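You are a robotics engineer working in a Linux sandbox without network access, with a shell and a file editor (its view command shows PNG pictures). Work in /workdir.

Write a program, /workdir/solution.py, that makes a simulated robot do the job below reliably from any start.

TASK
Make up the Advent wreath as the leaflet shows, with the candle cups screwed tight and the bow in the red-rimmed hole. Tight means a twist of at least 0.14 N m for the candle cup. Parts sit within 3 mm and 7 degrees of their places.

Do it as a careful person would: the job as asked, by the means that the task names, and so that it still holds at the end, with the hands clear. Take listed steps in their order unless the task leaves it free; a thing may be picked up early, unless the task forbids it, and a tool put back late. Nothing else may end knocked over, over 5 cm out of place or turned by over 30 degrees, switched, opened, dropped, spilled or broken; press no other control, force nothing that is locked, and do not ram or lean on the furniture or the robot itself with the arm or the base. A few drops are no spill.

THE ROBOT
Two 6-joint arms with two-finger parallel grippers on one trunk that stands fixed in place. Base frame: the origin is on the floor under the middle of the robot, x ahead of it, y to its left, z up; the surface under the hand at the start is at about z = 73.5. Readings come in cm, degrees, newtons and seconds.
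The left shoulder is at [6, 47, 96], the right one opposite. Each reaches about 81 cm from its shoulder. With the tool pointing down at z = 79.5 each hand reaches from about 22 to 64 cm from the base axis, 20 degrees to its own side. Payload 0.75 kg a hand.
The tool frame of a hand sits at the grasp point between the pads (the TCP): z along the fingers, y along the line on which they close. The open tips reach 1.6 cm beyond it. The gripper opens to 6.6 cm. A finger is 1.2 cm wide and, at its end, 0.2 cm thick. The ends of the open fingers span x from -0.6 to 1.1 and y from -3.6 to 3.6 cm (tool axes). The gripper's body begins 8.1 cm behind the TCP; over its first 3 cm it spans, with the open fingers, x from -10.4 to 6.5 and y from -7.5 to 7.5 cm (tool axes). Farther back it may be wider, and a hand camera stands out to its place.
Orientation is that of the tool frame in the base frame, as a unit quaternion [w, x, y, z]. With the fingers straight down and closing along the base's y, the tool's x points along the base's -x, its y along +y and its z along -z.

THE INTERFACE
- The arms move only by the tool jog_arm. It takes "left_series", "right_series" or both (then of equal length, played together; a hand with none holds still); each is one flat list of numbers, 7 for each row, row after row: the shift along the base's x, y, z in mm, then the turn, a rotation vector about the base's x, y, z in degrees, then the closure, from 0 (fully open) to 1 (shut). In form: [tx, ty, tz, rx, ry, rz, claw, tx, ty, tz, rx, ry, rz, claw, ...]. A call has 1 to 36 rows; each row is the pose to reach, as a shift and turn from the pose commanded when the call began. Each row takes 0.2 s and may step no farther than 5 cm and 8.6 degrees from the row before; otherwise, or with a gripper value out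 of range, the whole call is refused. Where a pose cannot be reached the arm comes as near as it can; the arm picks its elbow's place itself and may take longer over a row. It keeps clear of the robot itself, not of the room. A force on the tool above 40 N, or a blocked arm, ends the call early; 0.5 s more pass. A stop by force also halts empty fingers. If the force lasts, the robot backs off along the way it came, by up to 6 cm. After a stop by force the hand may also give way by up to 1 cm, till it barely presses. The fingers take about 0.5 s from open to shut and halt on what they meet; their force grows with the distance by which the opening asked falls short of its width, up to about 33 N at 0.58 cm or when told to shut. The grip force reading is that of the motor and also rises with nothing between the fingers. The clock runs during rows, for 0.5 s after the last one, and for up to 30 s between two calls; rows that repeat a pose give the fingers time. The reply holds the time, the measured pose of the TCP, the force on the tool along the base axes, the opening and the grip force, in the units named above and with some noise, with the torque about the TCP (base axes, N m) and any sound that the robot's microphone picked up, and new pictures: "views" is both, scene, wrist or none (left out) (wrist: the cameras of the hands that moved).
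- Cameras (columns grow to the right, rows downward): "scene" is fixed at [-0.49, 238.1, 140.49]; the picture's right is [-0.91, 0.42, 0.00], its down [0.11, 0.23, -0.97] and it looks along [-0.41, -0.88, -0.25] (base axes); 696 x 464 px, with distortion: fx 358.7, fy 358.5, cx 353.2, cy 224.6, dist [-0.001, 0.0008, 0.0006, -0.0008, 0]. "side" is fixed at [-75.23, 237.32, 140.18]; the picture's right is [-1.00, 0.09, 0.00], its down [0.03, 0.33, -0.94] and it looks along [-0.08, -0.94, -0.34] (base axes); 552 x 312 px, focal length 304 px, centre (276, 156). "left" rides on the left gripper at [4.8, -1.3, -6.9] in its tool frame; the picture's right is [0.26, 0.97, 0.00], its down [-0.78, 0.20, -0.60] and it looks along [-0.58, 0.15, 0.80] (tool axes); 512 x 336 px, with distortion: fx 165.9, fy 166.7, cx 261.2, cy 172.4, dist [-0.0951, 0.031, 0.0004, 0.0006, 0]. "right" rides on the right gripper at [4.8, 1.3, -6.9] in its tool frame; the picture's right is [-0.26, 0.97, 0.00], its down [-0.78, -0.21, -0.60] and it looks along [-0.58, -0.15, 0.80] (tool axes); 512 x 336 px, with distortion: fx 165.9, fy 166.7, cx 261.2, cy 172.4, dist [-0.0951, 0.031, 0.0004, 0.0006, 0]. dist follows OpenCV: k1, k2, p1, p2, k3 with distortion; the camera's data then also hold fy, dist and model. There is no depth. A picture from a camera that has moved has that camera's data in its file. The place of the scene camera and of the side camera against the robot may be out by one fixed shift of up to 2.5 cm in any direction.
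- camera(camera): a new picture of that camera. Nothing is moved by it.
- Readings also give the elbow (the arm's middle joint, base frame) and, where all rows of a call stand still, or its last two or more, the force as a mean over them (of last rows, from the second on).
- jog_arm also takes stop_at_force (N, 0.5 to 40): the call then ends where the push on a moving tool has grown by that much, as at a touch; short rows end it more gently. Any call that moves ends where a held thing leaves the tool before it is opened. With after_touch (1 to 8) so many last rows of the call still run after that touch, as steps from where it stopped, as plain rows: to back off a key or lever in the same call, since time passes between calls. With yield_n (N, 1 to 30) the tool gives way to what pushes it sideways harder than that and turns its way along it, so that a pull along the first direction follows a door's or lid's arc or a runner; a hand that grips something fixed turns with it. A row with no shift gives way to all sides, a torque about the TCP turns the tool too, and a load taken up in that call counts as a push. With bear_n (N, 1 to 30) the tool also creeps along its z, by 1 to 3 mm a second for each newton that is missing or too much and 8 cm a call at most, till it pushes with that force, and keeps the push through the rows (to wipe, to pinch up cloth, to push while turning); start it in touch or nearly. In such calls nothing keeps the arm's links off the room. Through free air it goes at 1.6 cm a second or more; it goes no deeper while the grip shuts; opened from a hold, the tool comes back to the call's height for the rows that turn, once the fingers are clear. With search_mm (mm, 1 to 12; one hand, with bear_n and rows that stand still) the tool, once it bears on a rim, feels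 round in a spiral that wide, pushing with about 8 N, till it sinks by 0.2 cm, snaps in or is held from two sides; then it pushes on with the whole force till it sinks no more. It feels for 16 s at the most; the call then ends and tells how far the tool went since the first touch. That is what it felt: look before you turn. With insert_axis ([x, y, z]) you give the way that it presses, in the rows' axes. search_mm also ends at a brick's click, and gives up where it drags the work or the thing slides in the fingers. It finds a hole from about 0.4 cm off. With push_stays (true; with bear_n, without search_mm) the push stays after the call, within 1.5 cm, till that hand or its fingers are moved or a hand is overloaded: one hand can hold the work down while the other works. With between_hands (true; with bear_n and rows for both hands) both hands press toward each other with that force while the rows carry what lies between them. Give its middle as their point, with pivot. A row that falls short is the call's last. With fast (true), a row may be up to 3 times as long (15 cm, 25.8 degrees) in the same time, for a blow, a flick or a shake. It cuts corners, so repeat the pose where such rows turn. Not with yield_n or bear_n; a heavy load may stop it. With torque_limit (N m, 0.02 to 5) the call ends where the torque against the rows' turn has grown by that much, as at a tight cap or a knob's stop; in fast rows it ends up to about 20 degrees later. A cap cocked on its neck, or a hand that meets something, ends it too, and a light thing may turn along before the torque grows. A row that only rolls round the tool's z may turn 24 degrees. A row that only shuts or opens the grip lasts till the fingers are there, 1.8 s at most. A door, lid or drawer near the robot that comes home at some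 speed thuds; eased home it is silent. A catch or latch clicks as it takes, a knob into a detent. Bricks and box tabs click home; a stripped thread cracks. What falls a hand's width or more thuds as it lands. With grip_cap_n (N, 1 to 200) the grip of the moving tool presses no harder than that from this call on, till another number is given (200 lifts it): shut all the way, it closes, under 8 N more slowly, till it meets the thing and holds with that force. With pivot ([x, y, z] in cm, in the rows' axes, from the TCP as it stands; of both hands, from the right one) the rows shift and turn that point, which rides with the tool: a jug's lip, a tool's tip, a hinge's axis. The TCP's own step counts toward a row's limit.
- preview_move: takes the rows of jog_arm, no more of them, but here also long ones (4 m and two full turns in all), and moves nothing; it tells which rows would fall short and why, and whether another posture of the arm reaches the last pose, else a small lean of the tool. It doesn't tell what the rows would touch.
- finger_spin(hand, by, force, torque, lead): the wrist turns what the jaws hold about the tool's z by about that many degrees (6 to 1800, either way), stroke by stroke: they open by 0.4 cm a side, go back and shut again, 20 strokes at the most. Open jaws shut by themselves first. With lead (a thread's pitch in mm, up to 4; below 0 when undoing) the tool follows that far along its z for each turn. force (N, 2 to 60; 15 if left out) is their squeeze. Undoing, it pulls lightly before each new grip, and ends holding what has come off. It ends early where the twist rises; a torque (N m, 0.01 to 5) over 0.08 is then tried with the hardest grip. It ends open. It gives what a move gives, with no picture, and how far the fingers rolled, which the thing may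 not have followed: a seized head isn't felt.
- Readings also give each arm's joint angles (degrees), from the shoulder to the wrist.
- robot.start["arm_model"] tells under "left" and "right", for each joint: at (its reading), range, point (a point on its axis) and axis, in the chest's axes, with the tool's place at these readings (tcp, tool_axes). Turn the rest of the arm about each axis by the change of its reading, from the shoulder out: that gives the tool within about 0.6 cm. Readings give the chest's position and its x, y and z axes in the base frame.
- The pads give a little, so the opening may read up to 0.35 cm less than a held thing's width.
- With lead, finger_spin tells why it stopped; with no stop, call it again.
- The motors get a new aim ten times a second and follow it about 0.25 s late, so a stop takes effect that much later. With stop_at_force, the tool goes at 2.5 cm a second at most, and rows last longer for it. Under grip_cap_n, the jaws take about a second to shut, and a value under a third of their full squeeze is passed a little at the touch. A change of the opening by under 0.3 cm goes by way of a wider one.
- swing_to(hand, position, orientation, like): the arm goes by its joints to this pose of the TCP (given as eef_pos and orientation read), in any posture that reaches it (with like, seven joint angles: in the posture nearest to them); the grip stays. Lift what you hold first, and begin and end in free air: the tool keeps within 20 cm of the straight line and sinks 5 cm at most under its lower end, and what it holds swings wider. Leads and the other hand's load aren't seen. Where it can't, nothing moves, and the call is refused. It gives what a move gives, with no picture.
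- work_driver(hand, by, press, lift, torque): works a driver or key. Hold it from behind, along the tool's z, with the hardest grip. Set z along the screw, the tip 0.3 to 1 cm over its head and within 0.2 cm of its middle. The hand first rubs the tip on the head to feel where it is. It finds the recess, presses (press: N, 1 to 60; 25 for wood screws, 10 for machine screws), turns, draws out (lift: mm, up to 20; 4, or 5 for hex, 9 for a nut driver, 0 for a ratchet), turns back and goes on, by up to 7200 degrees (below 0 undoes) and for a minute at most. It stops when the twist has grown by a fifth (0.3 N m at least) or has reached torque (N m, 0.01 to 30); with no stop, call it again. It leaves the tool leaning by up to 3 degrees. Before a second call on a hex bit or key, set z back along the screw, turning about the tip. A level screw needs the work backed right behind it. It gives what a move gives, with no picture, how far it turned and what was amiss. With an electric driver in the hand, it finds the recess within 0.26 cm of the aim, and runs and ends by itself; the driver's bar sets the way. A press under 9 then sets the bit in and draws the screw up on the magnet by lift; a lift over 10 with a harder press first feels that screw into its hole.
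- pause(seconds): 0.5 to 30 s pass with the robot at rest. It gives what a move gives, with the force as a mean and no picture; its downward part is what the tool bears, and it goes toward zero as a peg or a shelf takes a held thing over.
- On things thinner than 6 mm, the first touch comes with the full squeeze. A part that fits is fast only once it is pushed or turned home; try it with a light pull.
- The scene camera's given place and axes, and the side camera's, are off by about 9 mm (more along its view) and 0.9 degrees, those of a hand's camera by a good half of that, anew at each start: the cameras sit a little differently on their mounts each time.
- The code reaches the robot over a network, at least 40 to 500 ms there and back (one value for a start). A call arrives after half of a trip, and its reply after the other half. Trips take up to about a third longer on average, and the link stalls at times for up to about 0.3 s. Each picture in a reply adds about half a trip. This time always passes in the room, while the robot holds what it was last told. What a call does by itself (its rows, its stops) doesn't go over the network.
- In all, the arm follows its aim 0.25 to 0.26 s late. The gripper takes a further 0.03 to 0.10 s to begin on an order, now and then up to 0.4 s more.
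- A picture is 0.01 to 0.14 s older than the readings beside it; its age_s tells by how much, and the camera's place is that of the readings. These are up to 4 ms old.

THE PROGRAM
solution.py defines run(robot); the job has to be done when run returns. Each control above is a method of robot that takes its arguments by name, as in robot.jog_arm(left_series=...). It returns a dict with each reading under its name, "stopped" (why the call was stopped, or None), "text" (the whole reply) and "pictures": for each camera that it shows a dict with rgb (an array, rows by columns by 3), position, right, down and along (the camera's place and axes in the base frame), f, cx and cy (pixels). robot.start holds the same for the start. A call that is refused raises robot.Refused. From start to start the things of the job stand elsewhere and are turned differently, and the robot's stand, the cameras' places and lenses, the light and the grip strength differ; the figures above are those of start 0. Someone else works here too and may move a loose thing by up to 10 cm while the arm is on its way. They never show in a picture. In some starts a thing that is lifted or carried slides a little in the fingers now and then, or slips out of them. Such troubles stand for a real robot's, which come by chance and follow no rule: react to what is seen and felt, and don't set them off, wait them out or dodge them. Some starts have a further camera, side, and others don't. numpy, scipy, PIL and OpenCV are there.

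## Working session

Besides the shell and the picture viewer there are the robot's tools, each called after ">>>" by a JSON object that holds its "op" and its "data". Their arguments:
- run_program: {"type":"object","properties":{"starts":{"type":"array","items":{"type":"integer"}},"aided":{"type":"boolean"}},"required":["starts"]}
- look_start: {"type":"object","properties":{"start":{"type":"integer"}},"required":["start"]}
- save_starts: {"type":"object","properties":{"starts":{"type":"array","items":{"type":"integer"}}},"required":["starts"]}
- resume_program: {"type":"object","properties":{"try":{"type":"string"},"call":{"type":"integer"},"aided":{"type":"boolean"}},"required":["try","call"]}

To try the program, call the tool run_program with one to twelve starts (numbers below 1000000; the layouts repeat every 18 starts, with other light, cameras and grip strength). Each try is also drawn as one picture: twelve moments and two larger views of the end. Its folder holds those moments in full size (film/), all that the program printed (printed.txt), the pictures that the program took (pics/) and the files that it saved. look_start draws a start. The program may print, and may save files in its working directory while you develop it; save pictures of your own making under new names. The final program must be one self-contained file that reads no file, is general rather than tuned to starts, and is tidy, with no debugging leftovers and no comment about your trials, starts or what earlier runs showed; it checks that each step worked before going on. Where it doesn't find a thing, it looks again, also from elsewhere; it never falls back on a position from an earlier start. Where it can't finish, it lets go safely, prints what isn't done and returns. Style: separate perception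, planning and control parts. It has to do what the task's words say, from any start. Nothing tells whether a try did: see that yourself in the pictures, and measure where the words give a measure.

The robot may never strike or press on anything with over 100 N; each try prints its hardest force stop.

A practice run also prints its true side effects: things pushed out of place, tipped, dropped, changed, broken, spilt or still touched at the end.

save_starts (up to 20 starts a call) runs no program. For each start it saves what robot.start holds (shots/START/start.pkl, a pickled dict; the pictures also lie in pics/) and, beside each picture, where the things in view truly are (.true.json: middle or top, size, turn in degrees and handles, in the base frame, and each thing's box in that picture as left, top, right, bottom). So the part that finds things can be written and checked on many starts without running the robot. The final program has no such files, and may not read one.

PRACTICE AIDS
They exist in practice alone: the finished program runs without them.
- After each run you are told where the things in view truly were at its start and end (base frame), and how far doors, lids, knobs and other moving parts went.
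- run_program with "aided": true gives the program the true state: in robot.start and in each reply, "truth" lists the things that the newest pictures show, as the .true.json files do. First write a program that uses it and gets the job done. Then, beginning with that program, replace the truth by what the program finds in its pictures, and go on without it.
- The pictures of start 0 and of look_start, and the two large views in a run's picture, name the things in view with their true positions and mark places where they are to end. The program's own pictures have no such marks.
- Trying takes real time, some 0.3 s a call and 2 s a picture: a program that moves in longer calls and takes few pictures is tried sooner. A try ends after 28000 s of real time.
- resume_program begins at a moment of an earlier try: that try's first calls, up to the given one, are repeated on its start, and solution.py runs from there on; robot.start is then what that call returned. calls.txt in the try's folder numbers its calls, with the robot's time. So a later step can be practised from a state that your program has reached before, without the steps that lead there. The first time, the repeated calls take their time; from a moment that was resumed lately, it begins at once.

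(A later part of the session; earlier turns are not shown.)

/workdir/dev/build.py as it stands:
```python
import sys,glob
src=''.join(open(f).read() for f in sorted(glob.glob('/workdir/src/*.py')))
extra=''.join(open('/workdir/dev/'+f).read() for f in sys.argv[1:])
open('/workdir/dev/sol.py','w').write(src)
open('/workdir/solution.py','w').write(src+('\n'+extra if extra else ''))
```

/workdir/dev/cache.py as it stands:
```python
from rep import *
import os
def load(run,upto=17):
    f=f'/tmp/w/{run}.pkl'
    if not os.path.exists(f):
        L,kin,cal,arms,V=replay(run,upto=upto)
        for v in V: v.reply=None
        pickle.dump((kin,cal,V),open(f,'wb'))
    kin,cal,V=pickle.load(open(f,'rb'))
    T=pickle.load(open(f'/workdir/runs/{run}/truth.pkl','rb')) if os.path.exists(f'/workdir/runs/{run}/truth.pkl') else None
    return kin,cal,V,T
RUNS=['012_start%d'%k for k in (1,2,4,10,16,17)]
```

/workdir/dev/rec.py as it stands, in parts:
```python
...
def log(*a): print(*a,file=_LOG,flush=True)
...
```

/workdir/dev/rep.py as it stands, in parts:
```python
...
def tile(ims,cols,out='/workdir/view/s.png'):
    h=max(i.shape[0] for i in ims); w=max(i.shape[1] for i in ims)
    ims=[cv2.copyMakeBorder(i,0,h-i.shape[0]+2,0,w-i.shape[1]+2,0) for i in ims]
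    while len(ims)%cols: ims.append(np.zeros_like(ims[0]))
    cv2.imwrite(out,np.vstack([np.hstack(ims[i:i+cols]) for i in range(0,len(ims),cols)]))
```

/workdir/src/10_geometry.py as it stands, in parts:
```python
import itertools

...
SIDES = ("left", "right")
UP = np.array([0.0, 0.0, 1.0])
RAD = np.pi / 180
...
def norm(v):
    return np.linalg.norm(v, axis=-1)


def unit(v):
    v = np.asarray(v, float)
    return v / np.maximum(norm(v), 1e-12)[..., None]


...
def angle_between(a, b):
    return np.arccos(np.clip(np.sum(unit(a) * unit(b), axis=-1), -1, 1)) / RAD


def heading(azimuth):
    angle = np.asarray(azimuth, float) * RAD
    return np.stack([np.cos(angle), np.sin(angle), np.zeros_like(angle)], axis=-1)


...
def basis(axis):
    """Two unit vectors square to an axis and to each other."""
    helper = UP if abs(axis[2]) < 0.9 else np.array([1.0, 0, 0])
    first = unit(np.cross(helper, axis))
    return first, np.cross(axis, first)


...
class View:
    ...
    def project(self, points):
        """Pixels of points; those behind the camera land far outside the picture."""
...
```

View /workdir/view/s.png

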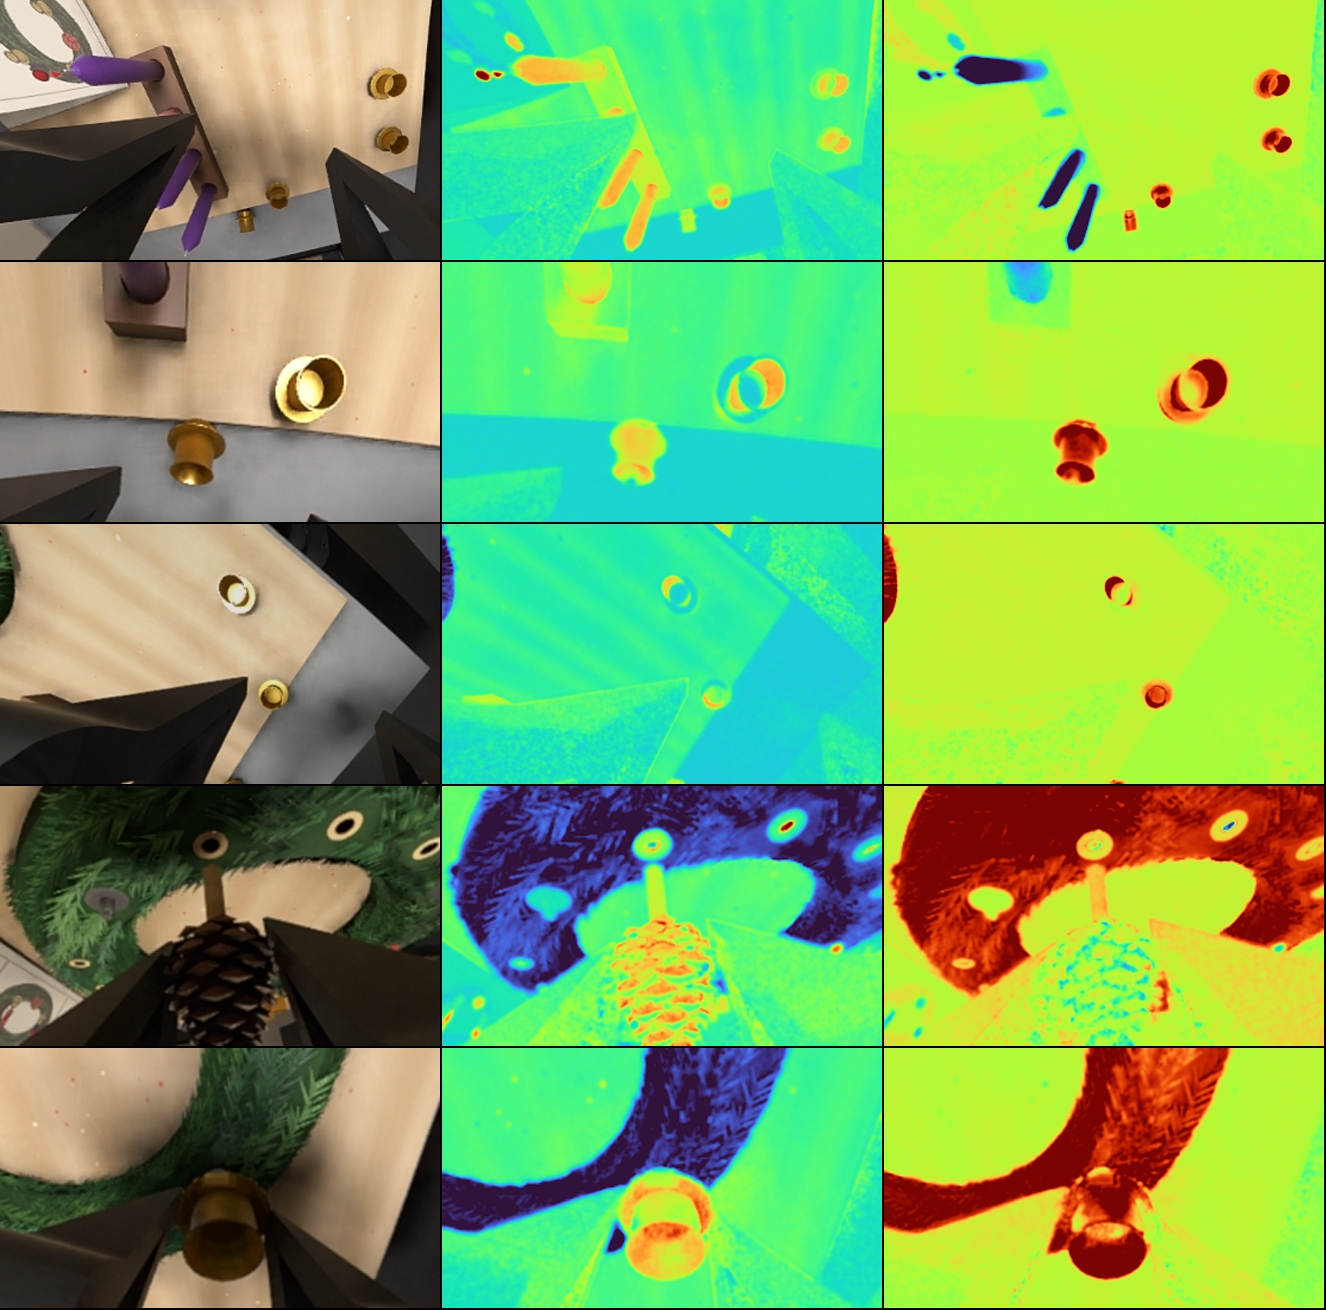

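```bash
cd /workdir; cat > src/20_shapes.py <<'E'


# ======================================================================
# Models of the parts and of the hand
# ======================================================================

MATERIALS = ("red", "gold", "cone", "wood", "purple", "pink", "rack", "bare")


def dome(middle, radius, angles):
    return [(middle + radius * np.sin(angle * RAD), radius * np.cos(angle * RAD)) for angle in angles]


class Shape:
    """A solid of revolution: convex pieces of (height, radius), stacked from the end that goes into the wreath."""

    SLANTS = 60

    def __init__(self, middle, pieces, spacing=0.3):
        self.middle, self.spacing = middle, spacing
        self.materials = [MATERIALS.index(material) for material, _ in pieces]
        self.profiles = [np.array(profile, float) - [middle, 0] for _, profile in pieces]
        self.profile = np.vstack(self.profiles)
        self.width = self.profile[:, 1].max()
        self.top = self.profile[:, 0].max()

    def radius(self, height):
        """Radius at heights counted from the middle."""
        return np.max([np.interp(height, *profile.T, left=0, right=0) for profile in self.profiles], axis=0)

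    def depth(self, axes):
        """How far the lowest point lies under the middle."""
        rise = axes[..., 2:]
        return np.max(self.profile[:, 1] * np.sqrt(1 - np.minimum(rise ** 2, 1)) - self.profile[:, 0] * rise, axis=-1)

    def silhouette(self, slant):
        """Visible outline seen from a slant to the axis: rows of point, normal, piece and length."""
        frame = np.array([[-np.cos(slant), 0, np.sin(slant)], [0, 1, 0]])
        ways = heading(np.arange(1.5, 360, 3))[:, :2]
        normals = ways @ frame
        outward = unit(normals[:, :2])
        reaches = [np.c_[normals[:, 2], norm(normals[:, :2])] @ profile.T for profile in self.profiles]
        rows = []
        for piece, (profile, reach) in enumerate(zip(self.profiles, reaches)):
            height, radius = profile[reach.argmax(axis=1)].T
            corners = np.c_[outward * radius[:, None], height]
            corners = np.vstack([corners, corners[:1]])
            run = np.r_[0, np.cumsum(norm(np.diff(corners @ frame.T, axis=0)) + 1e-9)]
            count = int(run[-1] / (self.spacing * (0.6 if radius.max() < 0.6 else 1))) + 1
            stations = (np.arange(count) + 0.5) * run[-1] / count
            points, ahead, behind = (np.transpose([np.interp(stations + lead, run, column, period=run[-1])
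                                                   for column in corners.T]) for lead in (0, 0.08, -0.08))
            normal = unit((ahead - behind) @ frame.T)[:, ::-1] * [1, -1] @ frame
            seen = np.ones(count, bool)
            for neighbour, (its_profile, its_reach) in enumerate(zip(self.profiles, reaches)):
                if neighbour != piece:
                    covers = (points @ normals.T < its_reach.max(axis=1) + 0.04).all(axis=1)
                    hides = (neighbour > piece) == (slant < np.pi / 2) or abs(slant - np.pi / 2) < 0.2
                    joins = norm(points[:, :2]) < np.interp(points[:, 2], *its_profile.T, left=0, right=0)
                    seen &= ~(covers & (hides or self.materials[neighbour] == self.materials[piece]) | joins)
            rows.append(np.c_[points, normal, np.full(count, piece), np.full(count, run[-1] / count)][seen])
        return np.vstack(rows)

    @functools.cached_property
    def outlines(self):
        """Silhouettes for all slants, padded with rows of no length."""
        found = [self.silhouette((step + 0.5) * np.pi / self.SLANTS) for step in range(self.SLANTS)]
        table = np.zeros((self.SLANTS, max(map(len, found)), 8), np.float32)
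        for step, rows in enumerate(found):
            table[step, :len(rows)] = rows
        return table


STEM = ("wood", [(0, 0.3), (2.4, 0.3)])
CAP = ("gold", [(2.2, 0.48), (2.9, 0.48)])
BALL = dome(4.22, 1.6, range(-90, 91, 6))
CANDLE = [(0, 1.08), (11.7, 1.05), (12.9, 0.25)]
SHAPES = {
    "cup": Shape(2.3, [("gold", [(0, 1.1), (1.1, 1.1)]), ("gold", [(1.0, 1.75), (1.3, 1.9)]),
                       ("gold", [(1.2, 1.27), (3.3, 1.27)])]),
    "bow": Shape(3.2, [STEM, ("red", [(2.2, 1.6), (2.5, 2.5), (3.1, 2.68), (3.9, 2.35), (4.7, 1.55), (5.15, 0.6)])],
                 0.4),
    "cone": Shape(3.5, [STEM, ("cone", [(2.2, 0.6), (2.5, 1.15), (2.9, 1.43), (3.5, 1.53), (4.2, 1.43), (5.0, 1.18),
                                        (5.8, 0.82), (6.35, 0.42)])]),
    "gold": Shape(4.22, [STEM, CAP, ("gold", BALL)]),
    "red": Shape(4.22, [STEM, CAP, ("red", BALL)]),
    "purple": Shape(6.5, [("purple", CANDLE)], 0.4),
    "pink": Shape(6.5, [("pink", CANDLE)], 0.4),
}
PICKS = ("bow", "cone", "gold", "red")
CANDLES = ("purple", "pink")


class Part:
    """A part's kind, the place of its middle, and its axis, which points away from its foot."""

    def __init__(self, kind, centre, axis, quality=1.0):
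        self.kind, self.shape, self.quality = kind, SHAPES[kind], quality
        self.centre, self.axis = np.array(centre, float), unit(axis)

    @property
    def foot(self):
        return self.centre - self.shape.middle * self.axis

    @property
    def tilt(self):
        return angle_between(self.axis, UP)

    def moved(self, place, axes):
        """The same part, taken from a frame's own axes into the frame's surroundings."""
        return Part(self.kind, place + axes @ self.centre, axes @ self.axis, self.quality)

    def within(self, place, axes):
        return self.moved(-axes.T @ place, axes.T)


def finger_section(z):
    """A finger's extent along the tool's x, and its thickness, at a level along the tool's z."""
    return (np.interp(z, [-6.3, 1.5], [-3.3, -0.6]), np.interp(z, [-7.3, -3.8, 1.5], [2.3, 2.8, 1.05]),
            np.interp(z, [-5.1, 1.5], [2.7, 0.2]))


def finger_corners(gap, sign):
    z = np.linspace(-7.3, 1.5, 12)
    low, high, thickness = finger_section(z)
    return np.vstack([np.c_[x, sign * (gap / 2 + share * thickness), z] for x in (low, high) for share in (0, 1)])
E
cat > src/40_perception.py <<'E'


# ======================================================================
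# Perception: the parts, by matching their outlines in several views
# ======================================================================

RANDOM = np.random.default_rng(0)


def ramp(x, none, full):
    return np.clip((x - none) / (full - none), 0, 1)


def chroma(rgb):
    """Redness, and green against magenta, which shadows leave unchanged."""
    r, g, b = np.moveaxis(np.log(rgb + 4), -1, 0)
    return r - g, 2 * g - r - b


def grain(rgb):
    """Texture in every direction at once, which straight edges lack."""
    grey = np.log(rgb.mean(axis=2) + 8)
    dx, dy = cv2.Sobel(grey, cv2.CV_32F, 1, 0) / 8, cv2.Sobel(grey, cv2.CV_32F, 0, 1) / 8
    xx, xy, yy = (cv2.GaussianBlur(product, (0, 0), 1.5) for product in (dx * dx, dx * dy, dy * dy))
    return np.sqrt(np.maximum((xx + yy) / 2 - np.hypot((xx - yy) / 2, xy), 0))


def material_maps(rgb, board):
    """How much each pixel looks like each material, with the board's chroma as the white balance."""
    rgb = rgb.astype(np.float32)
    smooth = cv2.GaussianBlur(rgb, (0, 0), 0.6)
    redness, tint = (channel - np.float32(level) for channel, level in zip(chroma(smooth), board))
    blueness = -redness - tint
    rough = grain(rgb)
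    warm = ramp(redness, -0.17, -0.09)
    red = ramp(redness, 0.35, 0.6) * ramp(tint, -0.3, -0.5) * ramp(blueness - redness, -0.1, -0.3)
    green = ramp(redness, -0.2, -0.32) * ramp(tint, 0.05, 0.2)
    gold = np.maximum(ramp(tint, 0.17, 0.33) * ramp(redness, -0.3, -0.2), ramp(smooth[..., 1], 240, 250))
    wax = ramp(tint, -0.3, -0.45) * ramp(blueness - redness, -0.25, -0.1)
    violet = ramp(blueness - redness, 0.1, 0.25)
    dull = warm * ramp(tint, -0.55, -0.4) * (1 - red)
    brown = ramp(tint, -0.04, -0.1)
    maps = {"red": red, "gold": gold, "purple": wax * violet, "pink": wax * (1 - violet), "bare": 1 - green,
            "cone": dull * ramp(rough, 0.02, 0.045) * np.maximum(brown, ramp(rough, 0.08, 0.14) * ramp(tint, 0.15, 0.05)),
            "wood": warm * ramp(tint, -0.02, 0.07) * ramp(tint, 0.5, 0.35),
            "rack": dull * brown}
    return np.array([maps[material] for material in MATERIALS], np.float32)


def sample(image, pixels):
    pixels = np.clip(pixels, -9, 30000).astype(np.float32)
    return cv2.remap(image, pixels[..., 0], pixels[..., 1], cv2.INTER_LINEAR)


def cover(view, mask, points):
    """Strike the convex hull of some points from a mask of what can be seen."""
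    points = points[(points - view.place) @ view.axes[:, 2] > 0.5]
    if len(points) > 2:
        cv2.fillConvexPoly(mask, cv2.convexHull(np.clip(view.project(points), -3000, 3000).astype(np.int32)), 0)


def prepare(view, board, hands=()):
    """Add material maps to a view, and a mask of what no finger hides; hands lists others as (place, axes, gap)."""
    mask = np.ones((view.height, view.width), np.uint8)
    for place, axes, gap in [(*view.tool, view.gap), *hands]:
        for sign in (1, -1):
            cover(view, mask, place + finger_corners(gap, sign) @ axes.T)
    view.clear = cv2.erode(mask, np.ones((5, 5), np.uint8), borderValue=0)
    view.maps = np.uint8(255 * material_maps(view.rgb, board))
    return view


def outline_in(view, shape, centres, axes):
    """Outline pixels of many poses of a shape, their outward step per cm, their pieces and their lengths."""
    sight = unit(view.place - centres)
    along = np.sum(sight * axes, axis=1)
    facing = unit(sight - along[:, None] * axes + 1e-6)
    frames = np.stack([facing, np.cross(axes, facing), axes], axis=1).astype(np.float32)
    rows = shape.outlines[(np.arccos(np.clip(along, -0.9999, 0.9999)) / np.pi * Shape.SLANTS).astype(int)]
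    points = centres[:, None].astype(np.float32) + rows[..., :3] @ frames
    pixels = view.project(points)
    outward = 10 * (view.project(points + 0.1 * rows[..., 3:6] @ frames) - pixels)
    return pixels, outward, rows[..., 6].astype(int), rows[..., 7]


def evidence(view, shape, centres, axes, reach):
    """For each outline point: how well the picture supports it (about -1 to 1), its weight and its piece."""
    pixels, outward, pieces, lengths = outline_in(view, shape, centres, axes)
    thin = np.array([profile[:, 1].max() < 0.6 for profile in shape.profiles])[pieces]
    pixel = unit(outward)
    step = np.where(thin[..., None], min(reach, 0.15), reach) * outward + 0.5 * pixel
    sheet = view.maps.reshape(-1, view.width)
    layer = np.stack([np.zeros_like(pieces), view.height * np.array(shape.materials)[pieces]], axis=-1)
    inner, outer = (sample(sheet, pixels + layer + sign * step) / np.float32(255) for sign in (-1, 1))
    across = sample(view.rgb, pixels + 0.9 * pixel).astype(np.float32), sample(view.rgb, pixels - 0.9 * pixel)
    contrast = norm(across[0] - across[1]) / (norm(across[0] + across[1]) + 40)
    edge = contrast / (contrast + 0.06)
    support = 0.6 * (inner - outer) + 0.5 * (inner - 0.8) + 1.2 * (edge - 0.45)
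    seen = sample(view.clear, pixels - step) * sample(view.clear, pixels + step)
    return support, lengths * seen * (1 + 0.5 * thin), pieces


def match(shape, views, centres, axes, reach):
    """Total support of many poses of a shape, in cm of outline."""
    total = np.zeros(len(centres))
    for view in views:
        support, weights, _ = evidence(view, shape, centres, axes, reach)
        total += (support * weights).sum(axis=1)
    return total


def fit(shape, views, centres, axes, prior, rounds=12, brood=160):
    """Breed the best of many guessed poses into the one that the views support most. Returns centre and axis."""
    lever = max(shape.middle - 1, 2.0)
    poses = np.hstack([centres, lever * axes])
    for step in range(rounds):
        left = 1 - step / (rounds - 1)
        centres, axes = poses[:, :3], unit(poses[:, 3:])
        scores = match(shape, views, centres, axes, 0.06 + 0.24 * left) + prior(centres, axes)
        best = np.hstack([centres, lever * axes])[np.argsort(-scores)[:int(10 + 22 * left)]]
        a, b, c = best[RANDOM.integers(len(best), size=(3, brood))]
        shake = RANDOM.normal(size=a.shape) * (0.012 + 0.13 * left ** 2) * [1, 1, 1, 1.5, 1.5, 1.5]
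        poses = np.vstack([best, a + RANDOM.uniform(0, 0.8, (brood, 1)) * (b - c) + shake * poses.std(axis=0).astype(bool)])
    mean = best[norm(best - best[0]) < 0.4].mean(axis=0)
    return mean[:3], unit(mean[3:])


def quality(part, views):
    """Mean support along the visible outline, and how many whole outlines' worth of it the views show."""
    support = weight = 0
    for view in views:
        supports, weights, _ = evidence(view, part.shape, part.centre[None], part.axis[None], 0.2)
        support, weight = support + np.sum(supports * weights), weight + np.sum(weights)
    return support / (weight + 3), weight / part.shape.outlines[..., 7].sum(axis=1).mean()
E
sed -i 's/^import itertools/import functools\nimport itertools/' src/10_geometry.py
cd dev; python3 build.py; cat > viz.py <<'E'
from cache import *
import time
KIND={'pine cone pick':'cone','red bauble pick':'red','gold bauble pick':'gold','bow pick':'bow','candle cup':'cup','purple candle':'purple','pink candle':'pink'}
def boardc(cal,V):
    out={}
    for s in SIDES:
        pts=np.array([[*(cal.values[:2]+r*heading(a)[:2]),74.4] for r in (2,4,6) for a in range(0,360,30)])
        px=np.vstack([sample(v.rgb,v.project(pts)[None])[0] for v in V if v.side==s and v.i<=17]).astype(np.float32)
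        px=px[(px[:,0]>120)&(px[:,0]<250)]; out[s]=np.median(chroma(px),axis=1)
    return out
def crop(v,c,half=4.5,size=190,parts=(),m=None):
    p=v.project(c); k=norm(v.project(c+0.1*basis(unit(c-v.place))[0])-p)*10; s=size/(2*half*k)
    M=np.array([[s,0,size/2-s*p[0]],[0,s,size/2-s*p[1]]])
    src=v.rgb[:,:,::-1] if m is None else cv2.cvtColor(v.maps[m],cv2.COLOR_GRAY2BGR)
    im=cv2.warpAffine(np.ascontiguousarray(src),M,(size,size),flags=cv2.INTER_CUBIC)
    if hasattr(v,'clear'):
        cl=cv2.warpAffine(v.clear,M,(size,size)); im[cl==0]=im[cl==0]*0.6+np.array([50,0,0])
    for part in parts:
        px,out,pc,ln=outline_in(v,part.shape,part.centre[None],part.axis[None])
        for q in px[0][ln[0]>0]:
            q=M@[*q,1]; cv2.circle(im,tuple(np.int32(np.clip(q,-999,999)*4)),3,(255,255,0),-1,cv2.LINE_AA,2)
    return im
def near_views(V,c,n=3):
    r=[]
    for v in V:
        px=v.project(c+np.array([[0,0,0],[2,0,0],[-2,0,0],[0,2,0],[0,-2,0]]))
        if sample(v.clear,px[None]).mean()>0.7: r.append((norm(v.place-c),v.i,v))
    return [v for _,_,v in sorted(r,key=lambda x:x[:2])[:n]]
def loaded(run):
    kin,cal,V,T=load(run); b=boardc(cal,V)
    for v in V: prepare(v,b[v.side])
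    return kin,cal,V,T
E
cat > /tmp/a.py <<'E'
import sys; sys.path.insert(0,'/workdir/dev')
from viz import *
kin,cal,V,T=loaded('012_start1'); print(boardc(cal,V))
ims=[]
for i in (2,21,25,47):
    v=[v for v in V if v.i==i][0]; im=v.rgb[:,:,::-1].copy(); e=cv2.morphologyEx(v.clear,cv2.MORPH_GRADIENT,np.ones((2,2)))>0; im[e]=(0,255,255)
    col=np.array([[0,0,255],[0,220,255],[0,255,0],[255,255,255],[255,0,150],[200,150,255],[120,60,0],[0,0,0]])/255.
    ims+=[im,np.uint8(np.clip(np.einsum('mij,mc->ijc',v.maps*1.0,col),0,255))*v.clear[...,None]]
tile(ims,2)
E
python3 /tmp/a.py
```

```text
{'left': array([0.16, 0.08], dtype=float32), 'right': array([0.15, 0.08], dtype=float32)}
```

View /workdir/view/s.png

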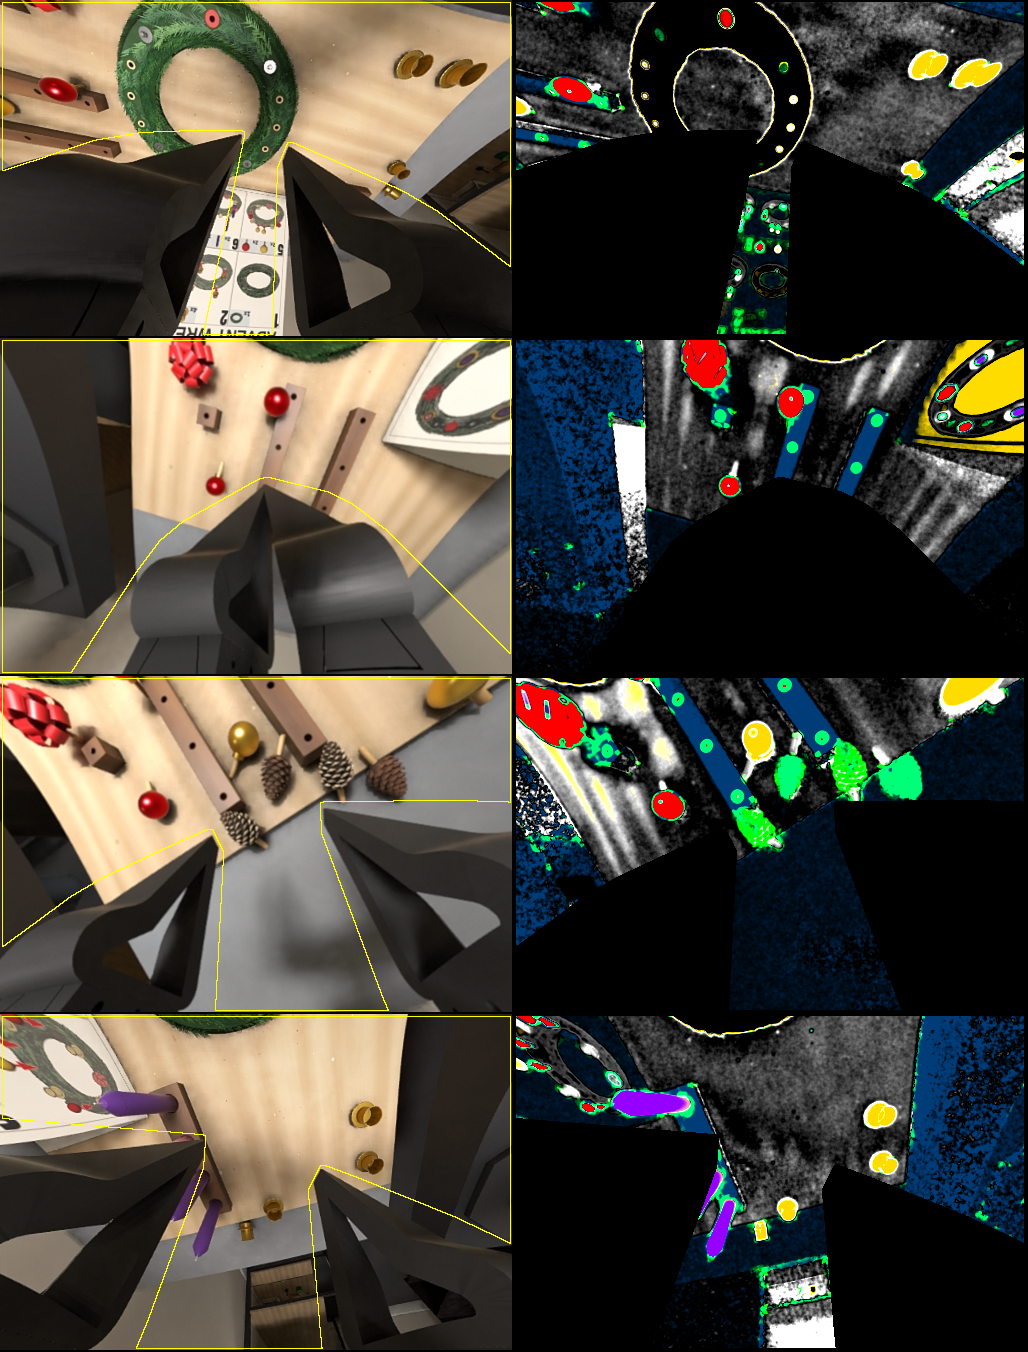

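```bash
cd /workdir; ls . src dev runs; wc -l src/*.py dev/*.py
```

```text
.:
dev
pics
runs
shots
solution.py
src
start0
view

dev:
build.py
cache.py
cal1.py
cal2.py
cal3.py
cal4.py
cal5.py
e1.py
e2.py
e3.py
e4.py
e5.py
e6.py
e7.py
e8.py
e9.py
fake.py
fr.py
kin.py
lib0.py
lst.py
mont.py
rec.py
rep.py
sheet.py
sol.py
t1.py
t2.py
viz.py

runs:
002_start1
003_start0
004_start0
004_start1
004_start2
005_start2
006_start0
007_start0
008_start0
009_start0
010_start0
011_start0
012_start1
012_start10
012_start16
012_start17
012_start2
012_start4
013_start1
014_start1
015_start15
016_start15
017_start15
018_start15
019_start15

src:
10_geometry.py
20_shapes.py
30_calibration.py
40_perception.py
60_control.py
   213 src/10_geometry.py
   126 src/20_shapes.py
   234 src/30_calibration.py
   134 src/40_perception.py
   177 src/60_control.py
     5 dev/build.py
    12 dev/cache.py
    59 dev/cal1.py
    42 dev/cal2.py
    48 dev/cal3.py
    37 dev/cal4.py
    16 dev/cal5.py
    33 dev/e1.py
    28 dev/e2.py
    40 dev/e3.py
    26 dev/e4.py
    46 dev/e5.py
    44 dev/e6.py
    15 dev/e7.py
    22 dev/e8.py
    10 dev/e9.py
    12 dev/fake.py
    21 dev/fr.py
    24 dev/kin.py
    34 dev/lib0.py
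     6 dev/lst.py
    15 dev/mont.py
    51 dev/rec.py
    28 dev/rep.py
    18 dev/sheet.py
   884 dev/sol.py
    14 dev/t1.py
    14 dev/t2.py
    32 dev/viz.py
  2520 total
```

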